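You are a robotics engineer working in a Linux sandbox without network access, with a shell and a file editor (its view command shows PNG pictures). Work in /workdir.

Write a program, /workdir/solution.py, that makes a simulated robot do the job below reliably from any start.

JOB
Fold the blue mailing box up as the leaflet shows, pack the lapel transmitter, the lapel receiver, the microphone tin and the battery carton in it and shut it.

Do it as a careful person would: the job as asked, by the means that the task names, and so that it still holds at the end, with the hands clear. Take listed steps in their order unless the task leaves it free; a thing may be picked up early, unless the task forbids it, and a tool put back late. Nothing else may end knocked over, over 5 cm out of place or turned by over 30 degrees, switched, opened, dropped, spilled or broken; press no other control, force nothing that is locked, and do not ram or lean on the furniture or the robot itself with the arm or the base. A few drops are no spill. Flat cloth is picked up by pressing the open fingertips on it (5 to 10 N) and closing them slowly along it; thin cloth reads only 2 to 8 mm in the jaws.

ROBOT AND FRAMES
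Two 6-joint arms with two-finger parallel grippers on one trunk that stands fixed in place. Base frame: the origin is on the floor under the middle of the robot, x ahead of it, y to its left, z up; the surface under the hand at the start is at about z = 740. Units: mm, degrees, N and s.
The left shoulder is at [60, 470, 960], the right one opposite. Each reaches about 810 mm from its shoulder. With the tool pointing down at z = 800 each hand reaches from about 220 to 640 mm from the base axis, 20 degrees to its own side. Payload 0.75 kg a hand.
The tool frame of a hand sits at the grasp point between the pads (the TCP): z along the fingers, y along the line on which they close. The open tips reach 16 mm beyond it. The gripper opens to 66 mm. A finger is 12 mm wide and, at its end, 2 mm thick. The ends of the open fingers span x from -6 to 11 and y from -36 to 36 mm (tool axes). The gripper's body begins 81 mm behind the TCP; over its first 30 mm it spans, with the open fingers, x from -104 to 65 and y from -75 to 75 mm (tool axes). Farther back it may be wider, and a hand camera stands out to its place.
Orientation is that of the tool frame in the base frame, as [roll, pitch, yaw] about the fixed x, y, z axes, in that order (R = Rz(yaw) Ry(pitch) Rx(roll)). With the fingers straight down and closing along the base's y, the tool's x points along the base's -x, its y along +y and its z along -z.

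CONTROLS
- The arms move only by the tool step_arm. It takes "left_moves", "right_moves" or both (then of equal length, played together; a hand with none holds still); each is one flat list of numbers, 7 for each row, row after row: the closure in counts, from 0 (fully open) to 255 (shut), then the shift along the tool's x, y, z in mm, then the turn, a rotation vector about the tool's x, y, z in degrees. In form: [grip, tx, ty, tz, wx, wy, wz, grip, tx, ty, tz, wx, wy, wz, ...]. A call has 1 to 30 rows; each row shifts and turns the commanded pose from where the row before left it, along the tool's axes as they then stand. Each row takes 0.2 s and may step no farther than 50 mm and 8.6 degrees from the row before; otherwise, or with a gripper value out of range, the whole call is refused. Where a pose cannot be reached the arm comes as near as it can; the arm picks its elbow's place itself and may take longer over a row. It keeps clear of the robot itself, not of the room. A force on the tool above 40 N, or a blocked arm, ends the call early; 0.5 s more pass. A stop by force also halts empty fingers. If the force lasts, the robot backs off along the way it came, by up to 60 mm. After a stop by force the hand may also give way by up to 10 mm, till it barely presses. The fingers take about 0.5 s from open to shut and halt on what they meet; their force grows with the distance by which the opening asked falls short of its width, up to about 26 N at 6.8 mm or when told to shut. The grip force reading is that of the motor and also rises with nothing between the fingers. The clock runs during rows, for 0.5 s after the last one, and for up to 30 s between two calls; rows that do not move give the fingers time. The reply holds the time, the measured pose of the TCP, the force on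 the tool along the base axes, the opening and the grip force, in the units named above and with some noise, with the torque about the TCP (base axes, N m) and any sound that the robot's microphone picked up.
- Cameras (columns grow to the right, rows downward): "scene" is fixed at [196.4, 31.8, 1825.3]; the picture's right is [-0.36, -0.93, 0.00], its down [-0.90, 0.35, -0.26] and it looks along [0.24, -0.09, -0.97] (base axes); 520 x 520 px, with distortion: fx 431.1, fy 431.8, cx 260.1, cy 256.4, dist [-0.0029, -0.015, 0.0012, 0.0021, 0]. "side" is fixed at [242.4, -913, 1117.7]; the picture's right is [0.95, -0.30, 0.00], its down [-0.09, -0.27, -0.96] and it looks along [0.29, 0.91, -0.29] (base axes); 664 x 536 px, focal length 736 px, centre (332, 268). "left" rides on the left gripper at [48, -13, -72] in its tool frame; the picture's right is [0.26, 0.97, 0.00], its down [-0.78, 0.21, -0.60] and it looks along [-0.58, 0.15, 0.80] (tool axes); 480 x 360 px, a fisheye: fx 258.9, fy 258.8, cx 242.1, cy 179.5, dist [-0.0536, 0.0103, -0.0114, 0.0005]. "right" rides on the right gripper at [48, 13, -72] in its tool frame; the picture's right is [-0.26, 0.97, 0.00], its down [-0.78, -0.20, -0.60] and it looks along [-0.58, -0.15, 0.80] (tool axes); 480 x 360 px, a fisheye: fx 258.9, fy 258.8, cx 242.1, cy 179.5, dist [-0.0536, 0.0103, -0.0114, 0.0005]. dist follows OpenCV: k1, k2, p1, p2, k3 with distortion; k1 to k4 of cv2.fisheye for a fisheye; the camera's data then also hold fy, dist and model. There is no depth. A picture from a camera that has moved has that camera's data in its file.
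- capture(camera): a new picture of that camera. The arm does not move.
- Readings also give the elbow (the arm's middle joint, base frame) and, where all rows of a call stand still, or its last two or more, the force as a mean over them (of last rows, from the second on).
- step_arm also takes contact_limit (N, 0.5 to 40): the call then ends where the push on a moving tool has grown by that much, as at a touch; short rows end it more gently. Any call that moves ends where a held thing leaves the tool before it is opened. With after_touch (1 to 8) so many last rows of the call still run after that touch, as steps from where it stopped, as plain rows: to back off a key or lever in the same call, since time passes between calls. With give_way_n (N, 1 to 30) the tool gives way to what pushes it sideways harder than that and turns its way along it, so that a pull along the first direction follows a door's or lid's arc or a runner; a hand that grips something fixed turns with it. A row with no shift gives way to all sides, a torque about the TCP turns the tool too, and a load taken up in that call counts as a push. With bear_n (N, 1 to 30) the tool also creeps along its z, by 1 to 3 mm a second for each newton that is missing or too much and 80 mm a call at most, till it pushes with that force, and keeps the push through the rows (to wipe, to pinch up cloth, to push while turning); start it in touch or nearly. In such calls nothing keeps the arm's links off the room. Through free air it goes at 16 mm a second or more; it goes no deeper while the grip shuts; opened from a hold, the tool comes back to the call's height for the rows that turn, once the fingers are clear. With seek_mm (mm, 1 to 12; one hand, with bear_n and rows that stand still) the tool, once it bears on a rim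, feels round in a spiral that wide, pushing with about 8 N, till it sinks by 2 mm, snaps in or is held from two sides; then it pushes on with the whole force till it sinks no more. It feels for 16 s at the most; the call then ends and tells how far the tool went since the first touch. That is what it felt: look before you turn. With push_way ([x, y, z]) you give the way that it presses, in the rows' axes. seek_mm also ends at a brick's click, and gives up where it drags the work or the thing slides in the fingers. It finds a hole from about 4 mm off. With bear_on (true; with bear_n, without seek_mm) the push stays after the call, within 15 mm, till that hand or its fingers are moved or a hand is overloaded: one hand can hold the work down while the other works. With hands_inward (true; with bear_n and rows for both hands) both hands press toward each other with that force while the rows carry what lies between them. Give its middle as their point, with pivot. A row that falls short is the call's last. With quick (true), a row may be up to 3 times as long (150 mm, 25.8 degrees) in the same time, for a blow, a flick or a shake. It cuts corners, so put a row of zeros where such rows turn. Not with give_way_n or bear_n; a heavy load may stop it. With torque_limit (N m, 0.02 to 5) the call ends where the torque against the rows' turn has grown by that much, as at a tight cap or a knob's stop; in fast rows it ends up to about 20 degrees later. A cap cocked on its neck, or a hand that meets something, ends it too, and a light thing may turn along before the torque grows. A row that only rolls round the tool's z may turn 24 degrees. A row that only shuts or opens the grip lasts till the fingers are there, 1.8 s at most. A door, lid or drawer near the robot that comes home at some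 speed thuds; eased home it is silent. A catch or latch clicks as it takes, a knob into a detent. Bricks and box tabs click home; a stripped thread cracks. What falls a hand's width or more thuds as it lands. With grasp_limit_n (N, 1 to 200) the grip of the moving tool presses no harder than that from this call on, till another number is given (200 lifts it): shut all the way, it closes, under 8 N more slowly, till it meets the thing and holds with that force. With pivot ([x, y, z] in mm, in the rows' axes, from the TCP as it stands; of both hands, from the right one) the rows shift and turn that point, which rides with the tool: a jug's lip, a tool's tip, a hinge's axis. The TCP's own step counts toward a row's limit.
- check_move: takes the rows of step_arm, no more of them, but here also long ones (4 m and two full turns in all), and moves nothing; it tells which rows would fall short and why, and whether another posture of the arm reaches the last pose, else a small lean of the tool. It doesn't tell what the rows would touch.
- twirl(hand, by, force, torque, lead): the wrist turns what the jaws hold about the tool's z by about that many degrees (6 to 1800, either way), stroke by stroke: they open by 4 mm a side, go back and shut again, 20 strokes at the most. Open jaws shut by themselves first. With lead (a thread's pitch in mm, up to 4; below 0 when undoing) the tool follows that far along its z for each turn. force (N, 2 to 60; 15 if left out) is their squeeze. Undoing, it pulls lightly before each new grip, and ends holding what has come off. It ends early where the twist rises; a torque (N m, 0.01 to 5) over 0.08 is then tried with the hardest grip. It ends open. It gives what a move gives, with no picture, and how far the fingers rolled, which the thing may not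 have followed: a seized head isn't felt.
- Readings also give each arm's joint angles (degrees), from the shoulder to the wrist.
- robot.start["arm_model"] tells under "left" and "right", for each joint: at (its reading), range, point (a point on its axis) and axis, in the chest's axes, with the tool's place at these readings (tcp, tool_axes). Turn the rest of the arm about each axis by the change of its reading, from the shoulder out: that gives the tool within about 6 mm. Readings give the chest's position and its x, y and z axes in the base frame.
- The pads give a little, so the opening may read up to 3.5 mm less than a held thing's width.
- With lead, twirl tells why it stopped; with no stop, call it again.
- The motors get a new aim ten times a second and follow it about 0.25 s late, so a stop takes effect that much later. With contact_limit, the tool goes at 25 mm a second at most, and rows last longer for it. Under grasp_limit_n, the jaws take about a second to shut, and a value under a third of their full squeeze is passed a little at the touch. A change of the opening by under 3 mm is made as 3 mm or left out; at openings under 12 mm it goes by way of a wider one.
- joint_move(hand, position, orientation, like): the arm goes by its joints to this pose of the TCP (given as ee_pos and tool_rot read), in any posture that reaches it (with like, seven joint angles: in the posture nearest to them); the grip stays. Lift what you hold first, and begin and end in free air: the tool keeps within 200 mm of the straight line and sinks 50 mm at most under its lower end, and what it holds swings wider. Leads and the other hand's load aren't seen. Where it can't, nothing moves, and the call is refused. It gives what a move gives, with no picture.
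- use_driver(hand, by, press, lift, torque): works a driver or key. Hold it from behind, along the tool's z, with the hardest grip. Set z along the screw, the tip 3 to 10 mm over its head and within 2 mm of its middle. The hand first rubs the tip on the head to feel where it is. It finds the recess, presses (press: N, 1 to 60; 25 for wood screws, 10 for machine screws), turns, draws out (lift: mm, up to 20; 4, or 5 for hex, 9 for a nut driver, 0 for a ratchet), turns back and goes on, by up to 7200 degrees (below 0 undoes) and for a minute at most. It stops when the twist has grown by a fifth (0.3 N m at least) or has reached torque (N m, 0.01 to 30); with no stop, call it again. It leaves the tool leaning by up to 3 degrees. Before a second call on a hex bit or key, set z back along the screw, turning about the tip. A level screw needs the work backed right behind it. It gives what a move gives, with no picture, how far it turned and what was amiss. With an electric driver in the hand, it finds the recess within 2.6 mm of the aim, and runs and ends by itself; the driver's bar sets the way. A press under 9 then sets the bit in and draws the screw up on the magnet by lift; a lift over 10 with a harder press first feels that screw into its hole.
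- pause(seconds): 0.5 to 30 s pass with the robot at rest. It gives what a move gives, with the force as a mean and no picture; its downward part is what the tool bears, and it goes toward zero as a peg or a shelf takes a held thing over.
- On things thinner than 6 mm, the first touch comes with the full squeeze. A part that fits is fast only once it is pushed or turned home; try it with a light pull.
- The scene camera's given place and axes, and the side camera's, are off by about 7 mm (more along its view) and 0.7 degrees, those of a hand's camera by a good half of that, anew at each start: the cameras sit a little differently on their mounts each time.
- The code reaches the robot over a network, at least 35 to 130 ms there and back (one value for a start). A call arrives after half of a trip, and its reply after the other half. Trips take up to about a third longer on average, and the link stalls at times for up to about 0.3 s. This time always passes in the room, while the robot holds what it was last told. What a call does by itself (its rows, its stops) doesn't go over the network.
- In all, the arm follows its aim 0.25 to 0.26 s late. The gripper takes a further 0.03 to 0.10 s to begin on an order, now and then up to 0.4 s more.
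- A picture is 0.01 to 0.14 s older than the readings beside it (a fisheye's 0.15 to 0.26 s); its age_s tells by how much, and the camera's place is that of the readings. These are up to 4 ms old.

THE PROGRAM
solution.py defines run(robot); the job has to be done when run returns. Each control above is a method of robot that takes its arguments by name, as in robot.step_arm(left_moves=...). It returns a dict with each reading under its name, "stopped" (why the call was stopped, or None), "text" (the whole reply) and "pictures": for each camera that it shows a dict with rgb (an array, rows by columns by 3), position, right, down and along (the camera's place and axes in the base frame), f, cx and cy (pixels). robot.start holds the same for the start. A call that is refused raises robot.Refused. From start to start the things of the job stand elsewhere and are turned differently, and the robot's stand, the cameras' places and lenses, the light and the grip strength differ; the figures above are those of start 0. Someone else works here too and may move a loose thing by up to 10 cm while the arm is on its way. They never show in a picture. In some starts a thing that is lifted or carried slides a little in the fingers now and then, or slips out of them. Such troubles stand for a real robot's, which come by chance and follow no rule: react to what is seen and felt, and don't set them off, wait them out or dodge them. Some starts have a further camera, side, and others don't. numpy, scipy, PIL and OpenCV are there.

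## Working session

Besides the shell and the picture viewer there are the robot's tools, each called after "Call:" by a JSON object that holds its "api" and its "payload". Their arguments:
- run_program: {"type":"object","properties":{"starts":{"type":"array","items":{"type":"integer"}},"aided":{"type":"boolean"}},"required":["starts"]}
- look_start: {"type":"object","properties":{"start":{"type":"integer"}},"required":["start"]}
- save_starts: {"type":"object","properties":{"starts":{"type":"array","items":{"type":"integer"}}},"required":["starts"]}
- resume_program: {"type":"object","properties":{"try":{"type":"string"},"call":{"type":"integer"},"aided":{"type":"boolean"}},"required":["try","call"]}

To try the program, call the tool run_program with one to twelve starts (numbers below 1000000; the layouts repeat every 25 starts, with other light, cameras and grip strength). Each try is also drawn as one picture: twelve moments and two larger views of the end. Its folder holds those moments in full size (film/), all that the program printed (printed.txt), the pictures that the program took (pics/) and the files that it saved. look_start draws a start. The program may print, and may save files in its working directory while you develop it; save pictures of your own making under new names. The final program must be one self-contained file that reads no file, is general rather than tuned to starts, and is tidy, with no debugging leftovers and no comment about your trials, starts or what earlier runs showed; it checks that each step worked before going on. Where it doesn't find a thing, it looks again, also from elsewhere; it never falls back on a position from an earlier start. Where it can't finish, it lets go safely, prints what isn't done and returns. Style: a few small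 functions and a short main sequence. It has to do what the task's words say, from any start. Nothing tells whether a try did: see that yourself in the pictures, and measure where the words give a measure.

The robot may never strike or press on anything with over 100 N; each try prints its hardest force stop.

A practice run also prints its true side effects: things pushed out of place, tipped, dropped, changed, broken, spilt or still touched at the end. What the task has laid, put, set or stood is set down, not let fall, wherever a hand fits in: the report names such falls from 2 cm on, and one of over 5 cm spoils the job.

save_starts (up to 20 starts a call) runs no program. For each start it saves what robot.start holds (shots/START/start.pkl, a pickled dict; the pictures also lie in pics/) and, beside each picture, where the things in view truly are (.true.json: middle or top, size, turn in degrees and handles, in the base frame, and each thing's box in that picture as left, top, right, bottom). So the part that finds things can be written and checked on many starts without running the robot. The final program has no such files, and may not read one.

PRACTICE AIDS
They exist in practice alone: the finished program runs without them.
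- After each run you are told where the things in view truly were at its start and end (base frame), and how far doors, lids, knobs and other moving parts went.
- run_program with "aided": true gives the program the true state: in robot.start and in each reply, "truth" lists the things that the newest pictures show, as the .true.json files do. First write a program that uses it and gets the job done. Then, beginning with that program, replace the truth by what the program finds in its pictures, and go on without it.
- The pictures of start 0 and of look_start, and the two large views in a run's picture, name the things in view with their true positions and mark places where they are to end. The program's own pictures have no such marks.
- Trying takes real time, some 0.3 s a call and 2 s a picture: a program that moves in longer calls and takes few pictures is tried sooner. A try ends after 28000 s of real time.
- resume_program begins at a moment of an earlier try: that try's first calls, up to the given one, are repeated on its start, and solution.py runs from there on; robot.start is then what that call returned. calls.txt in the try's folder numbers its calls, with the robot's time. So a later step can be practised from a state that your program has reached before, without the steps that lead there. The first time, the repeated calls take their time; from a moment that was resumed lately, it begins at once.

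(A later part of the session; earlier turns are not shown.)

```bash
cd /workdir; ls; ls dev; wc -l dev/*.py; cat dev/p0_core.py
```

```text
__pycache__
dev
pics
runs
shots
solution.py
start0
base0.py
c1.py
cam0.py
last.sh
mk.sh
mont.py
old
p0_core.py
p1_move.py
p2_see.py
p3_calib.py
p4_fold.py
t_ba.py
t_ba2.py
t_calib.py
t_check.py
t_outline.py
t_sysid.py
t_sysid2.py
t_top.py
x_util.py
   12 dev/base0.py
    5 dev/c1.py
   27 dev/cam0.py
   14 dev/mont.py
  249 dev/p0_core.py
  182 dev/p1_move.py
   90 dev/p2_see.py
   47 dev/p3_calib.py
  159 dev/p4_fold.py
   32 dev/t_ba.py
   26 dev/t_ba2.py
   36 dev/t_calib.py
   47 dev/t_check.py
   27 dev/t_outline.py
   22 dev/t_sysid.py
   27 dev/t_sysid2.py
   13 dev/t_top.py
   46 dev/x_util.py
 1061 total
import numpy as np
import cv2
from scipy.optimize import least_squares
from scipy.spatial.transform import Rotation

TABLE = 740.0
HANDS = ('left', 'right')
SIDE = {'left': 1, 'right': -1}
UP = np.array([0.0, 0.0, 1.0])


# ---------------------------------------------------------------- geometry

def unit(v):
    v = np.asarray(v, float)
    return v / np.linalg.norm(v)


def rot(axis, degrees):
    return Rotation.from_rotvec(unit(axis) * np.radians(degrees)).as_matrix()


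def frame(position=(0, 0, 0), axes=None):
    T = np.eye(4)
    T[:3, 3] = position
    if axes is not None:
        T[:3, :3] = axes
    return T


def inverse(T):
    return frame(-T[:3, :3].T @ T[:3, 3], T[:3, :3].T)


def apply(T, points):
    return np.asarray(points, float) @ T[:3, :3].T + T[:3, 3]


def turn_about(point, axis, degrees):
    R = rot(axis, degrees)
    return frame(point - R @ np.asarray(point, float), R)


def twist(v):
    """The frame of a shift (mm) and a rotation vector (degrees)."""
    return frame(v[:3], Rotation.from_rotvec(np.radians(v[3:6])).as_matrix())


def untwist(T):
    return np.r_[T[:3, 3], np.degrees(Rotation.from_matrix(T[:3, :3]).as_rotvec())]


def blend(A, B, share):
    return A @ twist(untwist(inverse(A) @ B) * share)


def flat_pose(x, y, yaw):
    return frame((x, y, TABLE), rot(UP, yaw))


def yaw_of(T):
    return np.degrees(np.arctan2(T[1, 0], T[0, 0]))


def wrap(degrees):
    return (degrees + 180) % 360 - 180


def tool_axes(heading, slope, roll=0.0):
    """Fingers pointing towards a compass heading and down by a slope; at roll 0
    they close level, with the camera below and the bracket above them."""
    level = np.array([[0, 0, 1.0], [0, 1, 0], [-1, 0, 0]])
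    return rot(UP, heading) @ rot((0, 1, 0), slope) @ level @ rot(UP, roll)


def aim(along, closing):
    """Tool axes with the fingers along one direction, closing as nearly as can be along another."""
    z = unit(along)
    y = unit(closing - z * np.dot(closing, z))
    return np.c_[np.cross(y, z), y, z]


def cos_sin(degrees):
    return np.cos(np.radians(degrees)), np.sin(np.radians(degrees))


# ---------------------------------------------------------------- cameras

def camera_pose(pic):
    u, _, vt = np.linalg.svd(np.array([pic['right'], pic['down'], pic['along']], float).T)
    return frame(pic['position'], u @ vt)


def project(pic, camera, points):
    c = apply(inverse(camera), points)
    d = pic.get('dist')
    if pic.get('model') == 'fisheye':
        r = np.hypot(c[..., 0], c[..., 1]) + 1e-9
        t = np.minimum(np.arctan2(r, c[..., 2]), 1.35)
        q = t * t
        s = t * (1 + q * (d[0] + q * (d[1] + q * (d[2] + q * d[3])))) / r
        x, y = c[..., 0] * s, c[..., 1] * s
    else:
        z = np.maximum(c[..., 2], 1.0)
        x, y = c[..., 0] / z, c[..., 1] / z
        if d is not None:
            q = np.minimum(x * x + y * y, 1.5)
            k = 1 + q * (d[0] + q * (d[1] + q * d[4]))
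            x, y = (x * k + 2 * d[2] * x * y + d[3] * (q + 2 * x * x),
                    y * k + d[2] * (q + 2 * y * y) + 2 * d[3] * x * y)
    return np.stack([pic['f'] * x + pic['cx'], pic.get('fy', pic['f']) * y + pic['cy']], -1)


def rays(pic, camera, pixels):
    K = np.array([[pic['f'], 0, pic['cx']], [0, pic.get('fy', pic['f']), pic['cy']], [0, 0, 1.0]])
    px = np.asarray(pixels, float).reshape(-1, 1, 2)
    d = np.array(pic.get('dist', np.zeros(5)), float)
    undo = cv2.fisheye.undistortPoints if pic.get('model') == 'fisheye' else cv2.undistortPoints
    xy = undo(px, K, d).reshape(-1, 2)
    v = np.c_[xy, np.ones(len(xy))] @ camera[:3, :3].T
    return v / np.linalg.norm(v, axis=1, keepdims=True)


def on_plane(pic, camera, pixels, z):
    v = rays(pic, camera, pixels)
    return camera[:3, 3] + v * ((z - camera[2, 3]) / v[:, 2:3])


# ---------------------------------------------------------------- kinematics

LIMITS = np.array([[-175, 175], [-104, 70], [2, 178], [-175, 175], [-105, 126], [-175, 175]], float)
UPPER_ARM, FOREARM, WRIST_TO_TCP = np.hypot(300, 60), 300.0, 199.7
ELBOW_SET = np.degrees(np.arctan2(60, 300))


def links(hand, q):
    """Frames of the six joints and of the tool, at these joint readings."""
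    s = SIDE[hand]
    steps = (((60, 470 * s, 960), UP, -s * q[0]), ((0, 0, 0), (0, 1, 0), q[1]),
             ((60, 0, 300), (0, 1, 0), q[2] - 90), ((200, 0, 0), (1, 0, 0), -s * q[3]),
             ((100, 0, 0), (0, 1, 0), q[4]), ((WRIST_TO_TCP, 0, 0), (1, 0, 0), -s * q[5]))
    T, out = np.eye(4), []
    for shift, axis, angle in steps:
        T = T @ frame(shift, rot(axis, angle))
        out.append(T)
    return out + [T @ frame(axes=tool_axes(0, 0))]


def joints_for(hand, T, near=None):
    """Joint angles (elbow up; the wrist as near as can be to a posture) for a tool pose,
    and the reach to spare in mm."""
    s = SIDE[hand]
    w = T[:3, 3] - WRIST_TO_TCP * T[:3, 2] - (60, 470 * s, 960)
    heading, out, span = np.degrees(np.arctan2(w[1], w[0])), np.hypot(w[0], w[1]), np.linalg.norm(w)
    spare = UPPER_ARM + FOREARM - span
    at_shoulder = np.degrees(np.arccos(np.clip((UPPER_ARM**2 + span**2 - FOREARM**2) / (2 * UPPER_ARM * span), -1, 1)))
    at_elbow = np.degrees(np.arccos(np.clip((UPPER_ARM**2 + FOREARM**2 - span**2) / (2 * UPPER_ARM * FOREARM), -1, 1)))
    lean = 90 - np.degrees(np.arctan2(w[2], out)) - at_shoulder - ELBOW_SET
    bend = 180 - at_elbow + ELBOW_SET
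    M = (rot(UP, heading) @ rot((0, 1, 0), lean + bend - 90)).T @ T[:3, :3] @ tool_axes(0, 0).T
    pitch = np.degrees(np.arccos(np.clip(M[0, 0], -1, 1)))
    roll = np.degrees(np.arctan2(M[1, 0], -M[2, 0]))
    spin = np.degrees(np.arctan2(M[0, 1], M[0, 2]))
    if abs(wrap(-s * roll - (0 if near is None else near[3]))) > (120 if near is None else 90):
        roll, pitch, spin = wrap(roll + 180), -pitch, wrap(spin + 180)
    return np.array([-s * heading, lean, bend, -s * roll, pitch, -s * spin]), spare


def block(x, y, z, spacing=12.0):
    """Points on the surface of a block with these spans."""
    axes = [np.linspace(a, b, max(2, int(abs(b - a) / spacing) + 2)) for a, b in (x, y, z)]
    grid = np.stack(np.meshgrid(*axes, indexing='ij'), -1).reshape(-1, 3)
    return grid[np.any((grid == grid.min(0)) | (grid == grid.max(0)), axis=1)]


FINGER_PROFILE = np.array([[15, -1, 8, 1.2], [0, -6, 11, 7], [-25, -12, 15, 16], [-42, -15, 21, 23],
                           [-50, -16, 24, 26], [-81, -18, 23, 26]], float)


def finger_points():
    """The surface of the finger on the +y side, shut: its section at each z is given by FINGER_PROFILE."""
    points = []
    for z in np.r_[15:-50:-4, -50:-82:-8]:
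        x0, x1, thick = (np.interp(-z, -FINGER_PROFILE[:, 0], FINGER_PROFILE[:, k]) for k in (1, 2, 3))
        points.append(block((x0, x1), (0, thick), (z, z), 7.0))
    return np.unique(np.concatenate(points), axis=0)


FINGER = finger_points()
BODY = np.concatenate([block((-22, 24), (-68, 68), (-81, -97)), block((-30, 24), (-32, 32), (-97, -200), 18),
                       block((36, 62), (-24, 24), (-62, -90)), block((-104, -30), (-23, 23), (-84, -135), 15)])


def hand_points(width):
    return np.concatenate([FINGER + (0, width / 2, 0), (FINGER + (0, width / 2, 0)) * (1, -1, 1), BODY])


def arm_balls(hand, q):
    """Centres of balls (some 35 mm in radius) that fill the forearm and the wrist."""
    frames = links(hand, q)
    return np.concatenate([np.linspace(frames[2][:3, 3], frames[4][:3, 3], 8), [apply(frames[5], (-150, 0, 0))]])


# ---------------------------------------------------------------- the box

CARD = 2.6
HALF_W, HALF_D, WALL = 101.5, 81.5, 53.0


def rectangle(x0, x1, y0, y1):
    return [(x0, y0), (x1, y0), (x1, y1), (x0, y1)]


def symmetric(half):
    return half + [(-x, y) for x, y in reversed(half)]


def blank_panels():
    """Each panel: its parent, a point and the axis of its crease, and its outline on the flat blank.
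    The box's x runs along the front wall and its y towards the lid."""
    panels = {
        'base': (None, None, None, rectangle(-HALF_W, HALF_W, -HALF_D, HALF_D)),
        'front': ('base', (0, -81.5), (-1, 0), rectangle(-100.5, 100.5, -134.7, -81.5)),
        'rim': ('front', (0, -134.7), (-1, 0), rectangle(-98.5, 98.5, -141.5, -134.7)),
        'inner': ('rim', (0, -141.5), (-1, 0), symmetric(
            [(98, -141.5), (95, -192.6), (73, -192.6), (72, -195.5), (40, -195.5), (39, -192.6)])),
        'back': ('base', (0, 81.5), (1, 0), rectangle(-100.5, 100.5, 81.5, 134.5)),
        'lid': ('back', (0, 134.5), (1, 0), rectangle(-96, 96, 134.5, 287.5)),
        'flap': ('lid', (0, 287.5), (1, 0), symmetric([(92, 287.5), (80, 332)]))}
    wing = [(96, 138.5), (110, 146.5), (122, 159), (141, 190.5), (141, 263), (96, 280)]
    ear = [(103.5, 78.5), (152.7, 78.5), (152.7, 119), (142.5, 137.5), (103.5, 137.5)]
    for s, mark in ((1, '+'), (-1, '-')):
        panels['side' + mark] = ('base', (s * HALF_W, 0), (0, -s), rectangle(s * HALF_W, s * 154.5, -78.5, 78.5))
        panels['wing' + mark] = ('lid', (s * 96, 0), (0, -s), [(s * x, y) for x, y in wing])
        for e, end in ((1, 'back'), (-1, 'front')):
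            panels[end + ' ear' + mark] = ('side' + mark, (0, e * 78.5), (e, 0), [(s * x, e * y) for x, y in ear])
    return panels


PANELS = blank_panels()


def panel_frames(folds):
    """Where each panel of the blank gets to with the creases folded by these angles."""
    out = {}
    for name, (parent, point, axis, _) in PANELS.items():
        out[name] = np.eye(4) if parent is None else out[parent] @ turn_about(
            np.r_[point, CARD / 2], np.r_[axis, 0], folds.get(name, 0.0))
    return out
```

```bash
cd /workdir; cat dev/p1_move.py dev/p4_fold.py dev/x_util.py
```

```text
# ---------------------------------------------------------------- motion

LINK_MASSES = ((1, 0.79, (20, 0, 210)), (2, 0.32, (105, 0, 0)), (3, 0.41, (50, 0, 0)),
               (4, 0.115, (46, 0, 10)), (5, 0.85, (75, 0, 20)))


def joint_axes(hand, frames):
    s = -SIDE[hand]
    return np.array([T[:3, :3] @ a for T, a in zip(
        frames, ((0, 0, s), (0, 1, 0), (0, 1, 0), (s, 0, 0), (0, 1, 0), (s, 0, 0)))])


def weight_torques(hand, q):
    frames = links(hand, q)
    axes, out = joint_axes(hand, frames), np.zeros(6)
    for link, mass, centre in LINK_MASSES:
        arms = (apply(frames[link], centre) - np.array([T[:3, 3] for T in frames[:link + 1]])) / 1000
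        out[:link + 1] += np.sum(axes[:link + 1] * np.cross(arms, (0, 0, -9.81 * mass)), axis=1)
    return out


def force_torques(hand, q, force):
    frames = links(hand, q)
    arms = (frames[-1][:3, 3] - np.array([T[:3, 3] for T in frames[:6]])) / 1000
    return np.sum(joint_axes(hand, frames) * np.cross(arms, force), axis=1)


OPEN = 66.0
SAG = np.array([0, 0.155, 0.07, 0.2, 0.22, 0])
GIVE = np.array([0.5, 0.33, 0.25, 0.8, 0.6, 0])
DRAG = np.array([0.32, 0.16, 0.37, 0.18, 0.09, 0.38])
DRAG_BY_LOAD = np.array([0, 0.067, 0.017, 0.06, 0.03, 0])


class Arm:
    """One arm: its calibration, the pose it was told and the pose that is meant by it."""

    def __init__(self, hand, start):
        self.hand, self.errors = hand, np.zeros(15)
        self.width, self.way, self.push = OPEN, np.zeros(6), np.zeros(3)
        self.restart(start)
        self.told = frame(self.told[:3, 3] + (0.7, -SIDE[hand], 8.8), tool_axes(0, 90))

    def restart(self, reply):
        self.told, self.meant = self.reading(reply), self.pose(reply)
        self.posture = self.strained = self.angles(reply) + self.errors[:6]
        self.push = np.zeros(3)

    def angles(self, reply):
        return np.delete(reply[self.hand + '_joint angles'], 2)

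    def reading(self, reply):
        axes = Rotation.from_euler('xyz', reply[self.hand + '_tool_rot'], degrees=True).as_matrix()
        return frame(reply[self.hand + '_ee_pos'], axes)

    def correction(self, q, errors):
        return frame(errors[6:9]) @ links(self.hand, q + errors[:6])[-1] @ inverse(links(self.hand, q)[-1])

    def pose(self, reply):
        return self.correction(self.angles(reply), self.errors) @ self.reading(reply)

    def camera(self, pic, errors=None):
        e = self.errors if errors is None else errors
        return self.correction(pic['joints'], e) @ camera_pose(pic) @ twist(e[9:15])

    def joints(self, T, near=None):
        return joints_for(self.hand, frame(-self.errors[6:9]) @ T, near)[0]

    def tool(self, q):
        return frame(self.errors[6:9]) @ links(self.hand, q)[-1]

    def order_for(self, T, push):
        """The pose to tell the arm so that, with its errors, sag and friction, it truly
        gets to T and pushes there with that force."""
        q = self.joints(T, self.posture)
        weight, effort = weight_torques(self.hand, q), force_torques(self.hand, q, push)
        strained = q + GIVE * effort
        self.way = np.clip(self.way + wrap(strained - self.strained) / 0.15, -1, 1)
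        self.meant, self.posture, self.strained, self.push = T, q, strained, push
        lead = self.way * (DRAG + DRAG_BY_LOAD * np.abs(weight - effort)) - SAG * weight
        return links(self.hand, strained - self.errors[:6] + lead)[-1]


class Mark:
    """A point of a hand's path: the tool's pose, its push there and the opening (None: as before)."""

    def __init__(self, pose, push=(0, 0, 0), width=None):
        self.pose, self.push, self.width = pose, np.asarray(push, float), width

    def shifted(self, shift):
        return Mark(frame(shift) @ self.pose, width=self.width)


class Arms:
    """Both arms: turns paths of true poses into rows."""

    def __init__(self, robot):
        self.robot, self.last = robot, robot.start
        self.arm = {h: Arm(h, robot.start) for h in HANDS}

    def pose(self, hand):
        return self.arm[hand].pose(self.last)

    def here(self, hand):
        arm = self.arm[hand]
        return Mark(arm.meant, arm.push, arm.width)

    def force(self, hand):
        return np.array(self.last.get(hand + '_mean force', self.last[hand + '_contact_force']))

    def width(self, hand):
        return self.last[hand + '_width']

    def picture(self, camera):
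        pic = self.robot.capture(camera=camera)['pictures'][camera]
        if camera in HANDS:
            pic['joints'] = self.arm[camera].angles(self.last)
        return pic

    def wait(self, seconds):
        self.last = self.robot.pause(seconds=seconds)

    def send(self, orders, **options):
        moves = {}
        for h, steps in orders.items():
            arm, rows = self.arm[h], []
            for T, width in steps:
                rows += [np.clip(255 * (1 - width / OPEN), 0, 255), *untwist(inverse(arm.told) @ T)]
                arm.told = T
            moves[h + '_moves'] = [float(v) for v in rows]
        self.last = self.robot.step_arm(**moves, **options)
        if self.last['stopped']:
            log('STOP', self.robot._n, self.last['stopped'], [(self.pose(h)[:3, 3], self.arm[h].angles(self.last), self.force(h)) for h in orders])
            for h in orders:
                self.arm[h].restart(self.last)
        return self.last['stopped']

    def move(self, paths, step=20.0, turn=6.0, rest=0, **options):
        """Moves the hands through their lists of marks, together."""
        paths = {h: [p] if isinstance(p, Mark) else p for h, p in paths.items()}
        orders = {h: [] for h in paths}
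        for i in range(max(len(p) for p in paths.values())):
            legs = {h: (self.here(h), p[min(i, len(p) - 1)]) for h, p in paths.items()}
            n = max(rows_between(a, b, step, turn) for a, b in legs.values())
            for h, (a, b) in legs.items():
                self.arm[h].width = a.width if b.width is None else b.width
                for t in np.arange(1, n + 1) / n:
                    order = self.arm[h].order_for(blend(a.pose, b.pose, t), a.push + (b.push - a.push) * t)
                    orders[h].append((order, a.width + (self.arm[h].width - a.width) * t))
        orders = self.within_row_limits({h: o + o[-1:] * rest for h, o in orders.items()})
        for first in range(0, len(next(iter(orders.values()))), 30):
            if self.send({h: o[first:first + 30] for h, o in orders.items()}, **options):
                return self.last['stopped']
        return None

    def travel(self, goals, clear=TABLE + 110, **options):
        """A long move by the joints, with the TCP kept above a height on the way."""
        paths = {}
        for h, goal in goals.items():
            arm = self.arm[h]
            ends = [frame((0, 0, max(0, clear - T[2, 3]))) @ T for T in (arm.meant, goal.pose)]
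            a, b = arm.joints(ends[0], arm.posture), arm.joints(ends[1])
            way = [arm.tool(a + (b - a) * t) for t in np.linspace(0, 1, 9)]
            paths[h] = [Mark(frame((0, 0, max(0, clear - T[2, 3]))) @ T, width=goal.width if i else None)
                        for i, T in enumerate(way)] + [goal]
        return self.move(paths, step=40, turn=8, **options)

    def within_row_limits(self, orders):
        out = {h: [(self.arm[h].told, None)] for h in orders}
        for steps in zip(*orders.values()):
            legs = {h: (out[h][-1][0], T, width) for h, (T, width) in zip(orders, steps)}
            n = max(rows_between(Mark(a), Mark(b), 48, 8.3) for a, b, _ in legs.values())
            for h, (a, b, width) in legs.items():
                out[h] += [(blend(a, b, k / n), width) for k in range(1, n + 1)]
        return {h: o[1:] for h, o in out.items()}


def rows_between(a, b, step, turn):
    gap = untwist(inverse(a.pose) @ b.pose)
    return int(max(np.linalg.norm(gap[:3]) / step, np.linalg.norm(gap[3:]) / turn, np.linalg.norm(b.push - a.push) / 6)) + 1


# ---------------------------------------------------------------- folding

class Box:
    """The box's frame has x away from the robot and y towards the lid, so it is
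    a mirrored frame where the lid lies to the right."""

    def __init__(self, x, y, yaw, mirror):
        self.place, self.mirror, self.folds = np.array([x, y, yaw], float), mirror, {}
        self.lid_hand, self.front_hand = HANDS[::mirror]

    def pose(self, place=None):
        return flat_pose(*(self.place if place is None else place)) @ np.diag([1, self.mirror, 1, 1])

    def mark(self, point, axes, tip, push=(0, 0, 0), width=None):
        """Puts a point of the tool (tip) at a point of the box."""
        B = self.pose()
        R = B[:3, :3] @ axes
        return Mark(frame(apply(B, point) - R @ np.asarray(tip, float), R * (1, self.mirror, 1)), B[:3, :3] @ push, width)


def fingertip(axes, y=0.0):
    """The lowest corner of a fingertip, in the tool's frame."""
    return np.array([3.5 - 4.5 * np.clip(axes[2, 0] / 0.15, -1, 1), y, 15.0])


class Crease:
    """A crease of the flat blank, seen from the place where a finger works on it."""

    def __init__(self, point, outward, reach):
        self.point, self.out, self.reach = np.r_[point, CARD / 2], np.r_[outward, 0.0], reach

    def ways(self, angle):
        """The directions along the panel and of its folding, at this angle."""
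        c, s = cos_sin(angle)
        return c * self.out + s * UP, c * UP - s * self.out

    def at(self, angle, radius, behind=0.0):
        along, onward = self.ways(angle)
        return self.point + radius * along - behind * onward

    def push(self, angle, onward, inward=0.0):
        return np.dot((-inward, onward), self.ways(angle))


def hold_down(arms, box, hand, spot, heading, slope=60, roll=0, force=18):
    axes = tool_axes(heading, slope, roll)
    tip = fingertip(axes)
    arms.travel({hand: box.mark((*spot, 40), axes, tip, width=0)})
    arms.move({hand: [box.mark((*spot, 6), axes, tip), box.mark((*spot, CARD), axes, tip, (0, 0, -force))]}, step=12)


def let_go(arms, hand, height=70):
    here = arms.here(hand)
    arms.move({hand: [here.shifted((0, 0, 0)), here.shifted((0, 0, height))]}, step=15)


def prying_axes(crease, lean, flip):
    """An open hand over a panel's edge, with the outer finger's pad tilted up towards it.
    The hand leans along the crease by an angle. Gives the axes and that finger's tip."""
    (c, s), (cl, sl) = cos_sin(15), cos_sin(lean)
    along = cl * (-s * crease.out - c * UP) + sl * np.cross(UP, crease.out)
    axes = aim(along, flip * (c * crease.out - s * UP))
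    return axes, fingertip(axes, flip * OPEN / 2)


def pry(arms, box, hand, holder, crease, axes, tip, force=13, angle=26):
    """Presses a fingertip against a flat panel's edge and lifts it by friction till the crease gives."""
    out, edge = crease.out, crease.at(0, crease.reach, CARD / 2)
    held, against = arms.here(holder), box.pose()[:3, :3] @ out * force * 0.6
    arms.travel({hand: box.mark(edge + 9 * out + 25 * UP, axes, tip, width=OPEN)})
    arms.move({hand: [box.mark(edge + 9 * out + 3 * UP, axes, tip), box.mark(edge + 8 * out, axes, tip, -3 * UP)]}, step=8)
    arms.move({hand: box.mark(edge, axes, tip, -force * out - 3 * UP), holder: Mark(held.pose, held.push + against)}, step=3, rest=1)
    log_state(arms, box, 'at edge', hand, tip)
    arms.move({hand: [box.mark(crease.at(a, crease.reach, 1), axes, tip, -force * out + crease.push(a, 2.0 * (a < 16)))
                      for a in np.linspace(4, angle, 5)]}, step=4)
    log_state(arms, box, 'pried', hand, tip)
    arms.move({hand: box.mark(edge + 8 * out + 6 * UP, axes, tip), holder: held}, step=5)
    log_state(arms, box, 'released', hand, tip)


def fold_over(arms, box, hand, crease, axes, tip, angle, seconds=8.0):
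    """Gets a finger under a panel that stands off the table, overbends it, and eases it back."""
    r = crease.reach - 13
    way = [box.mark(crease.at(0, crease.reach + 4), axes, tip), box.mark(crease.at(0, crease.reach - 3), axes, tip, -2 * crease.out)]
    way += [box.mark(crease.at(a, r + 7 * (a < 50), 2 + 12 * max(0, 1 - a / 75)), axes, tip, crease.push(a, 4.5, 2 * (a < 60)))
            for a in np.linspace(28, angle, 10)]
    arms.move({hand: way}, step=6)
    arms.wait(seconds)
    log_state(arms, box, 'folded', hand, tip)
    arms.move({hand: [box.mark(crease.at(a, r, 2), axes, tip) for a in np.linspace(angle - 10, 60, 5)]}, step=8)
    arms.move({hand: box.mark(crease.at(60, r, 2) + 50 * UP, axes, tip)})


def raise_side(arms, box, s):
    crease = Crease((s * HALF_W, -20), (s, 0), 53)
    axes, tip = prying_axes(crease, 35 if s > 0 else -15, SIDE_FLIP[s])
    hold_down(arms, box, box.lid_hand, (-30 * s, -10), -75, 55)
    locate(arms, box)
    pry(arms, box, box.front_hand, box.lid_hand, crease, axes, tip)
    locate(arms, box)
    fold_over(arms, box, box.front_hand, crease, axes, tip, 142)
    log_state(arms, box, 'side', box.front_hand, tip)
    let_go(arms, box.lid_hand)


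SIDE_FLIP = {1: 1, -1: -1}


def turn_ear(arms, box, hand, s, e, angle):
    """Sweeps an ear round with the shut fingers, low down, and overbends it."""
    axes = tool_axes(-90 * e, 48, 0)
    tip = fingertip(axes)

    def at(a, push=0.0, z=9):
        c, n = cos_sin(a)
        along, onward = np.array([-s * n, e * c, 0]), np.array([-s * c, -e * n, 0])
        return box.mark((s * 103, e * 78.5, z) + 46 * along - 4 * onward, axes, tip, push * onward, 0)
    arms.travel({hand: at(-28, z=30)})
    arms.move({hand: [at(-28)] + [at(a, 1.5) for a in np.linspace(0, angle, 12)]}, step=8)
    arms.wait(4)
    log_state(arms, box, 'ear', hand, tip)
    arms.move({hand: [at(a) for a in np.linspace(angle - 15, 60, 6)] + [at(55, z=80)]}, step=12)


def turn_ears(arms, box, e):
    hand, holder = (box.lid_hand, box.front_hand)[::e]
    hold_down(arms, box, holder, (0, -55 * e), 80 * e, 55, force=12)
    locate(arms, box)
    for s in (1, -1):
        turn_ear(arms, box, hand, s, e, 150 if e < 0 else 155)
    log_state(arms, box, 'ears', hand, np.zeros(3))
    arms.travel({hand: PARKED[hand]})
    let_go(arms, holder)


def drag(arms, box, goal):
    """Slides the blank to a place with the shut fingers of both hands pressed on it."""
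    spots = {box.lid_hand: (0, 210, CARD), box.front_hand: (0, -70, CARD)}
    axes = {}
    for h, spot in spots.items():
        way = apply(box.pose((box.place + goal) / 2), spot)[:2] - (60, 470 * SIDE[h])
        far = max(np.linalg.norm(apply(box.pose(p), spot)[:2] - (60, 470 * SIDE[h])) for p in (box.place, goal))
        axes[h] = tool_axes(np.degrees(np.arctan2(way[1], way[0])) - 15 * SIDE[h], np.interp(far, (560, 720), (75, 45)))

    def marks(place, height=0.0, push=(0, 0, 0)):
        return {h: Mark(frame(apply(box.pose(place), spots[h]) + height * UP - axes[h] @ fingertip(axes[h]), axes[h]), push, 0)
                for h in spots}
    arms.travel(marks(box.place, 35))
    steps = [marks(box.place, 4), marks(box.place, 0, (0, 0, -8))]
    steps += [marks(box.place + (goal - box.place) * t, 0, (0, 0, -8)) for t in np.linspace(0.125, 1, 8)]
    arms.move({h: [m[h] for m in steps] for h in spots}, step=10, rest=1)
    arms.move({h: [arms.here(h).shifted((0, 0, 0)), arms.here(h).shifted((0, 0, 60))] for h in spots}, step=15)
    box.place = np.array(goal, float)


def work_place(box):
    return np.array([410.0, -80.0 * box.mirror, 0.0])

import pickle, os
np.set_printoptions(precision=1,suppress=True,linewidth=200)
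SHORT={'left':'L','right':'R','front':'F','back':'B','wall':'w','lid wing':'wing','inner':'in','lid flap':'flap',' ':''}
def truth(r):
    return {t['name'].replace('blue mailing box','box').replace('box ',''):t for t in r.get('truth',[])}
def short(k):
    for a,b in SHORT.items(): k=k.replace(a,b)
    return k
def angles(r):
    t=truth(r); b=t.get('box',{})
    return '%s %s%s '%(b.get('centre',[0])[:2],b.get('yaw'),' tilt %s'%b['tilt'] if b.get('tilt') else '')+' '.join('%s=%d'%(short(k),round(v['now'])) for k,v in sorted(t.items()) if 'now' in v and abs(v['now'])>1.5)
LOG=open('log.txt','a')
def log(*a):
    print(*[round(v,2) if isinstance(v,float) else v for v in a],file=LOG,flush=True)
CAMS=['scene']
def snap(A,tag,cams=None):
    t={}
    for c in cams or CAMS:
        try: r=A.robot.capture(camera=c)
        except A.robot.Refused: continue
        t.update({x['name']:x for x in r.get('truth',[])})
        cv2.imwrite('s_%03d_%s_%s.png'%(len([f for f in os.listdir('.') if f.startswith('s_')]),tag.replace(' ','_'),c),r['pictures'][c]['rgb'][...,::-1])
    return {'truth':list(t.values())}
def log_state(A,box,tag,h,tip,cams=None):
    p=apply(inverse(box.pose())@A.pose(h),np.asarray(tip)*(1,box.mirror,1)); m=apply(inverse(box.pose())@A.arm[h].meant,np.asarray(tip)*(1,box.mirror,1))
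    log('#',tag,'tip',p,'err',p-m,'w',A.width(h),'|',angles(snap(A,tag,cams)))
def true_place(r):
    t=truth(r); b=t['box']; ys=[]
    for k,v in t.items():
        if k in('front wall','back wall') and 'axis' in v:
            a=np.degrees(np.arctan2(v['axis'][1],v['axis'][0])); ys.append(b['yaw']+(a-b['yaw']+90)%180-90)
    yaw=wrap(np.mean(ys+[b['yaw']])); m=1 if abs(yaw)<90 else -1
    return b['centre'][0],b['centre'][1],yaw if m>0 else wrap(yaw+180),m
def locate(A,box):
    box.place=np.array(true_place(snap(A,'locate',('scene','side')))[:3])
BASE=[0]
def save(A,name,**kw):
    pickle.dump(({h:a.__dict__ for h,a in A.arm.items()},{k:(v.__dict__ if isinstance(v,Box) else v) for k,v in kw.items()},BASE[0]+A.robot._n-1),open(name+'.pkl','wb')); log('saved',name,'resume at',BASE[0]+A.robot._n-1)
def restore(robot,path):
    A=Arms.__new__(Arms); A.robot,A.last=robot,robot.start; A.arm={}
    d,kw,BASE[0]=pickle.load(open('/workdir/runs/'+path+'.pkl','rb'))
    for h in HANDS: A.arm[h]=Arm.__new__(Arm); A.arm[h].__dict__.update(d[h])
    if 'left_ee_pos' not in A.last: A.last=robot.pause(seconds=0.5)
    box=Box.__new__(Box); box.__dict__.update(kw.pop('box'))
    return A,box,kw
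```

```bash
cd /workdir; cat dev/p2_see.py dev/p3_calib.py dev/t_check.py dev/c1.py; cat dev/mk.sh dev/last.sh
```

```text
# ---------------------------------------------------------------- seeing the box

def blueness(rgb):
    """Above 0 on the blue card, below 0 on wood."""
    v = rgb.astype(np.float32)
    return (v[..., 2] - v[..., 0]) / (v[..., 2] + v[..., 0] + 20)


def sample(image, pixels):
    px = np.asarray(pixels, np.float32)
    flat = px.reshape(-1, px.shape[-2], 2)
    out = cv2.remap(image, flat[..., 0], flat[..., 1], cv2.INTER_LINEAR, borderMode=cv2.BORDER_CONSTANT)
    return out.reshape(px.shape[:-1] + image.shape[2:])


def outline_samples(spacing=7.0):
    """Points along the panels' borders: panel, place on the blank, and direction of the border."""
    names, points, along = [], [], []
    for name, (_, _, _, outline) in PANELS.items():
        corners = np.array(outline, float)
        for a, b in zip(corners, np.roll(corners, -1, axis=0)):
            n = max(1, int(np.linalg.norm(b - a) / spacing))
            for k in range(n):
                names.append(name)
                points.append(a + (b - a) * (k + 0.5) / n)
                along.append(unit(b - a))
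    return np.array(names), np.array(points), np.array(along)


EDGE_PANEL, EDGE_POINT, EDGE_ALONG = outline_samples()


def edge_points(folds):
    """The borders' points on the card's two faces, and points a little further along, in the box's frame."""
    frames = panel_frames(folds)
    T = np.array([frames[n] for n in EDGE_PANEL])
    middle = np.einsum('nij,nj->ni', T[:, :3, :2], EDGE_POINT) + T[:, :3, 3] + T[:, :3, 2] * CARD / 2
    return middle, np.einsum('nij,nj->ni', T[:, :3, :2], EDGE_ALONG), T[:, :3, 2] * CARD / 2


def silhouette(pic, camera, folds, scale=2):
    """The box's mask in a picture, with the camera given in the box's frame."""
    h, w = pic['rgb'].shape[:2]
    mask = np.zeros((h * scale, w * scale), np.uint8)
    middle, _, half = edge_points(folds)
    for name, T in panel_frames(folds).items():
        corners = np.array(PANELS[name][3], float)
        border = np.concatenate([np.linspace(a, b, 10, endpoint=False) for a, b in zip(corners, np.roll(corners, -1, 0))])
        for z in (0, CARD):
            px = project(pic, camera, apply(T, np.c_[border, np.full(len(border), z)]))
            cv2.fillPoly(mask, [np.round(np.clip((px + 0.5) * scale - 0.5, -5000, 5000) * 8).astype(np.int32)], 1, shift=3)
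    return cv2.resize(mask.astype(np.float32), (w, h), interpolation=cv2.INTER_AREA)


def match_edges(pic, camera, folds, reach):
    """For the points of the box's silhouette: where card turns to wood near them.
    Gives their numbers, the face they lie on, the picture's normals and the pixels found."""
    middle, along, half = edge_points(folds)
    px = project(pic, camera, middle)
    tangent = project(pic, camera, middle + along) - px
    normal = np.c_[tangent[:, 1], -tangent[:, 0]] / (np.linalg.norm(tangent, axis=1, keepdims=True) + 1e-9)
    face = np.sum((project(pic, camera, middle + half) - px) * normal, axis=1)
    mask = silhouette(pic, camera, folds)
    probe = (np.abs(face)[:, None] + np.array([2.0, 4.0, 7.0]))[..., None] * normal[:, None]
    ahead, behind = sample(mask, px[:, None] + probe), sample(mask, px[:, None] - probe)
    out = np.where(ahead.max(1) < 0.3, 1, 0) - np.where(behind.max(1) < 0.3, 1, 0)
    normal = normal * out[:, None]
    start = px + np.abs(face)[:, None] * normal
    steps = np.arange(-reach - 4, reach + 4.01, 0.5)
    rgb = sample(pic['rgb'].astype(np.float32), start[:, None] + steps[None, :, None] * normal[:, None])
    blue, light = blueness(rgb), rgb.max(axis=2)
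    card, wood = (blue > 0.1) & (light > 30), (blue < -0.04) & (light > 70)
    edge = card[:, :-14] & card[:, 2:-12] & wood[:, 12:-2] & wood[:, 14:]
    red = rgb[..., 0]
    rise = np.where(edge, red[:, 9:-5] - red[:, 5:-9], 0) * np.exp(-0.5 * (steps[7:-7] / (0.8 * reach + 1))**2)
    best = rise.argmax(axis=1)
    good = np.flatnonzero((out != 0) & (rise.max(axis=1) > 8) & (apply(inverse(camera), middle)[:, 2] > 25))
    window = red[good[:, None], best[good, None] + np.arange(15)]
    low, high = window[:, :3].mean(1, keepdims=True), window[:, -3:].mean(1, keepdims=True)
    share = np.clip((window - low) / np.maximum(high - low, 1), 0, 1)
    offset = steps[best[good] + 14] + 0.25 - 0.5 * share.sum(axis=1)
    return good, np.sign(face * out)[good], normal[good], start[good] + offset[:, None] * normal[good]


def edge_errors(pic, camera, folds, match):
    good, face, normal, found = match
    middle, _, half = edge_points(folds)
    return np.sum((project(pic, camera, middle[good] + face[:, None] * half[good]) - found) * normal, axis=1)


# ---------------------------------------------------------------- calibration

ERROR_SIZES = np.r_[0.4, 0.5, 0.6, 1.0, 2.5, 3.5, 6, 6, 4, 3, 3, 4, 0.4, 0.4, 0.4]


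def calibrate(arm, pics, box):
    """Fits the arm's joint offsets, base place and camera mount to its pictures of the flat blank."""
    x = arm.errors / ERROR_SIZES
    for reach in (40, 25, 12, 6, 3):
        cameras = [inverse(box) @ arm.camera(p, x * ERROR_SIZES) for p in pics]
        matches = [match_edges(p, c, {}, reach) for p, c in zip(pics, cameras)]
        middle, _, half = edge_points({})
        points = [apply(box, middle[m[0]] + m[1][:, None] * half[m[0]]) for m in matches]

        def errors(x):
            return np.concatenate([np.sum((project(p, arm.camera(p, x * ERROR_SIZES), P) - m[3]) * m[2], axis=1)
                                   for p, P, m in zip(pics, points, matches)] + [x * 0.7])
        fit = least_squares(errors, x, loss='soft_l1' if reach > 10 else 'cauchy', f_scale=max(0.7, reach / 8), max_nfev=8)
        x = fit.x
    arm.errors = x * ERROR_SIZES
    return np.median(np.abs(fit.fun)), len(fit.fun)


def survey(arms, box):
    for h in HANDS:
        s, pics = SIDE[h], []
        shoulder = np.array([60, 470 * s])
        centre = apply(box, (0, 60, 0))[:2]
        heading = np.degrees(np.arctan2(*(centre - shoulder)[::-1]))
        for back, height, turn, slope, roll in ((40, 200, 0, 55, 0), (60, 120, -25 * s, 50, -60 * s), (40, 130, 0, 80, -90 * s),
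                                                (0, 100, 0, 50, 0), (40, 130, 0, 75, 90 * s), (20, 150, 25 * s, 50, 60 * s)):
            axes = tool_axes(heading + turn, slope, roll)
            T = frame(np.r_[centre - back * unit(np.r_[axes[:2, 2]]), TABLE + height], axes)
            while joints_for(h, T)[1] < 15:
                T[:2, 3] -= 10 * unit(centre - shoulder)
            arms.travel({h: Mark(T)}, clear=TABLE + 80, rest=2)
            pics.append(arms.picture(h))
        arms.travel({h: PARKED[h]})
        log('calib', h, calibrate(arms.arm[h], pics, box), arms.arm[h].errors)
        arm = arms.arm[h]
        arm.meant, arm.posture = arms.pose(h), arm.joints(arms.pose(h))
        arm.strained = arm.posture


PARKED = {h: Mark(frame((270, 440 * SIDE[h], 930), tool_axes(0, 90))) for h in HANDS}
# offline check of paths: reach, joint ranges, clearances
import sys,glob,os,pickle
os.chdir('/tmp'); src=''.join(open(f).read() for f in sorted(glob.glob('/workdir/dev/p[0-9]*.py'))+['/workdir/dev/x_util.py']); exec(src)
from scipy.spatial import cKDTree
REC=[]
class Fake(Arms):
    def __init__(s):
        st=pickle.load(open('/workdir/shots/10/start.pkl','rb')); s.last=st; s.arm={h:Arm(h,st) for h in HANDS}
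        for h in HANDS:
            def spy(T,push,a=s.arm[h],f=s.arm[h].order_for):
                o=f(T,push); REC.append((a.hand,T,a.posture,a.width)); return o
            s.arm[h].order_for=spy
    def send(s,orders,**o):
        for h in orders: s.arm[h].told=orders[h][-1][0]
        per={h:[r for r in REC if r[0]==h] for h in HANDS}; REC.clear()
        n=max(len(p) for p in per.values())
        for i in range(n):
            STEPS.append({h:(per[h][min(i,len(per[h])-1)][1:] if per[h] else (s.arm[h].meant,s.arm[h].posture,s.arm[h].width)) for h in HANDS})
    def wait(s,t): pass
    def width(s,h): return s.arm[h].width
    def pose(s,h): return s.arm[h].meant
STEPS=[]
def locate(*a,**k): return True
def log_state(*a,**k): pass
def panel_cloud(box):
    P=[]
    for n,T in panel_frames(box.folds).items():
        c=np.array(PANELS[n][3],np.float32); g=np.stack(np.meshgrid(np.arange(c[:,0].min(),c[:,0].max()+1,4),np.arange(c[:,1].min(),c[:,1].max()+1,4)),-1).reshape(-1,2)
        g=g[[cv2.pointPolygonTest(c,(float(x),float(y)),False)>=0 for x,y in g]]; P.append(apply(box.pose()@T,np.c_[g,np.full(len(g),1.3)]))
    return np.concatenate(P)
def report(tag,box=None):
    out=tag+': rows %d'%len(STEPS); hh=(1e9,0); cloud=cKDTree(panel_cloud(box)) if box else None
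    for i,S in enumerate(STEPS):
        P={h:apply(S[h][0],hand_points(S[h][2])) for h in HANDS}; Bl={h:arm_balls(h,S[h][1]) for h in HANDS}
        d=min(cKDTree(P['left']).query(P['right'])[0].min(),cKDTree(P['left']).query(Bl['right'])[0].min()-35,cKDTree(P['right']).query(Bl['left'])[0].min()-35)
        hh=min(hh,(round(d),i))
    out+=' hands %s'%(hh,)
    for h in HANDS:
        Q=np.array([S[h][1] for S in STEPS]); sp=min(joints_for(h,S[h][0])[1] for S in STEPS)
        Bd=np.array([apply(S[h][0],BODY) for S in STEPS]); p=Bd.reshape(-1,3)
        plate=np.hypot(np.maximum(p[:,0]-178,0),np.maximum(p[:,2]-833,0)).min(); leaf=((610-p[:,0])*0.8+(p[:,2]-740)*0.6)[np.abs(p[:,1])<380].min() if (np.abs(p[:,1])<380).any() else 999
        out+='\n   %-5s spare %3d q2max %3d q4 %4d..%4d q5 %4d..%4d q6 %4d..%4d jump %3d | body z %3d plate %3d leaflet %3d'%(h,sp,Q[:,1].max(),Q[:,3].min(),Q[:,3].max(),Q[:,4].min(),Q[:,4].max(),Q[:,5].min(),Q[:,5].max(),np.abs(np.diff(Q,axis=0)).max() if len(Q)>1 else 0,p[:,2].min()-740,plate,leaf)
        if cloud: out+=' card %3d'%cloud.query(p)[0].min()
    print(out); STEPS.clear()
A=Fake(); A.move(PARKED); STEPS.clear()
box=Box(388,-31,0.8,1)
exec(open(sys.argv[1] if os.path.isabs(sys.argv[1]) else '/workdir/'+sys.argv[1]).read())
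drag(A,box,work_place(box)); report('drag',box)
raise_side(A,box,1); box.folds['side+']=82; report('far',box)
raise_side(A,box,-1); box.folds['side-']=82; report('near',box)
turn_ears(A,box,-1); box.folds.update({'front ear+':88,'front ear-':88}); report('front ears',box)
turn_ears(A,box,1); box.folds.update({'back ear+':88,'back ear-':88}); report('back ears',box)
#!/bin/bash
cd /workdir; cat dev/p[0-9]*.py dev/x_util.py "$@" > solution.py; python3 -m py_compile solution.py
#!/bin/bash
ls -d /workdir/runs/* | sort -V | tail -1
```

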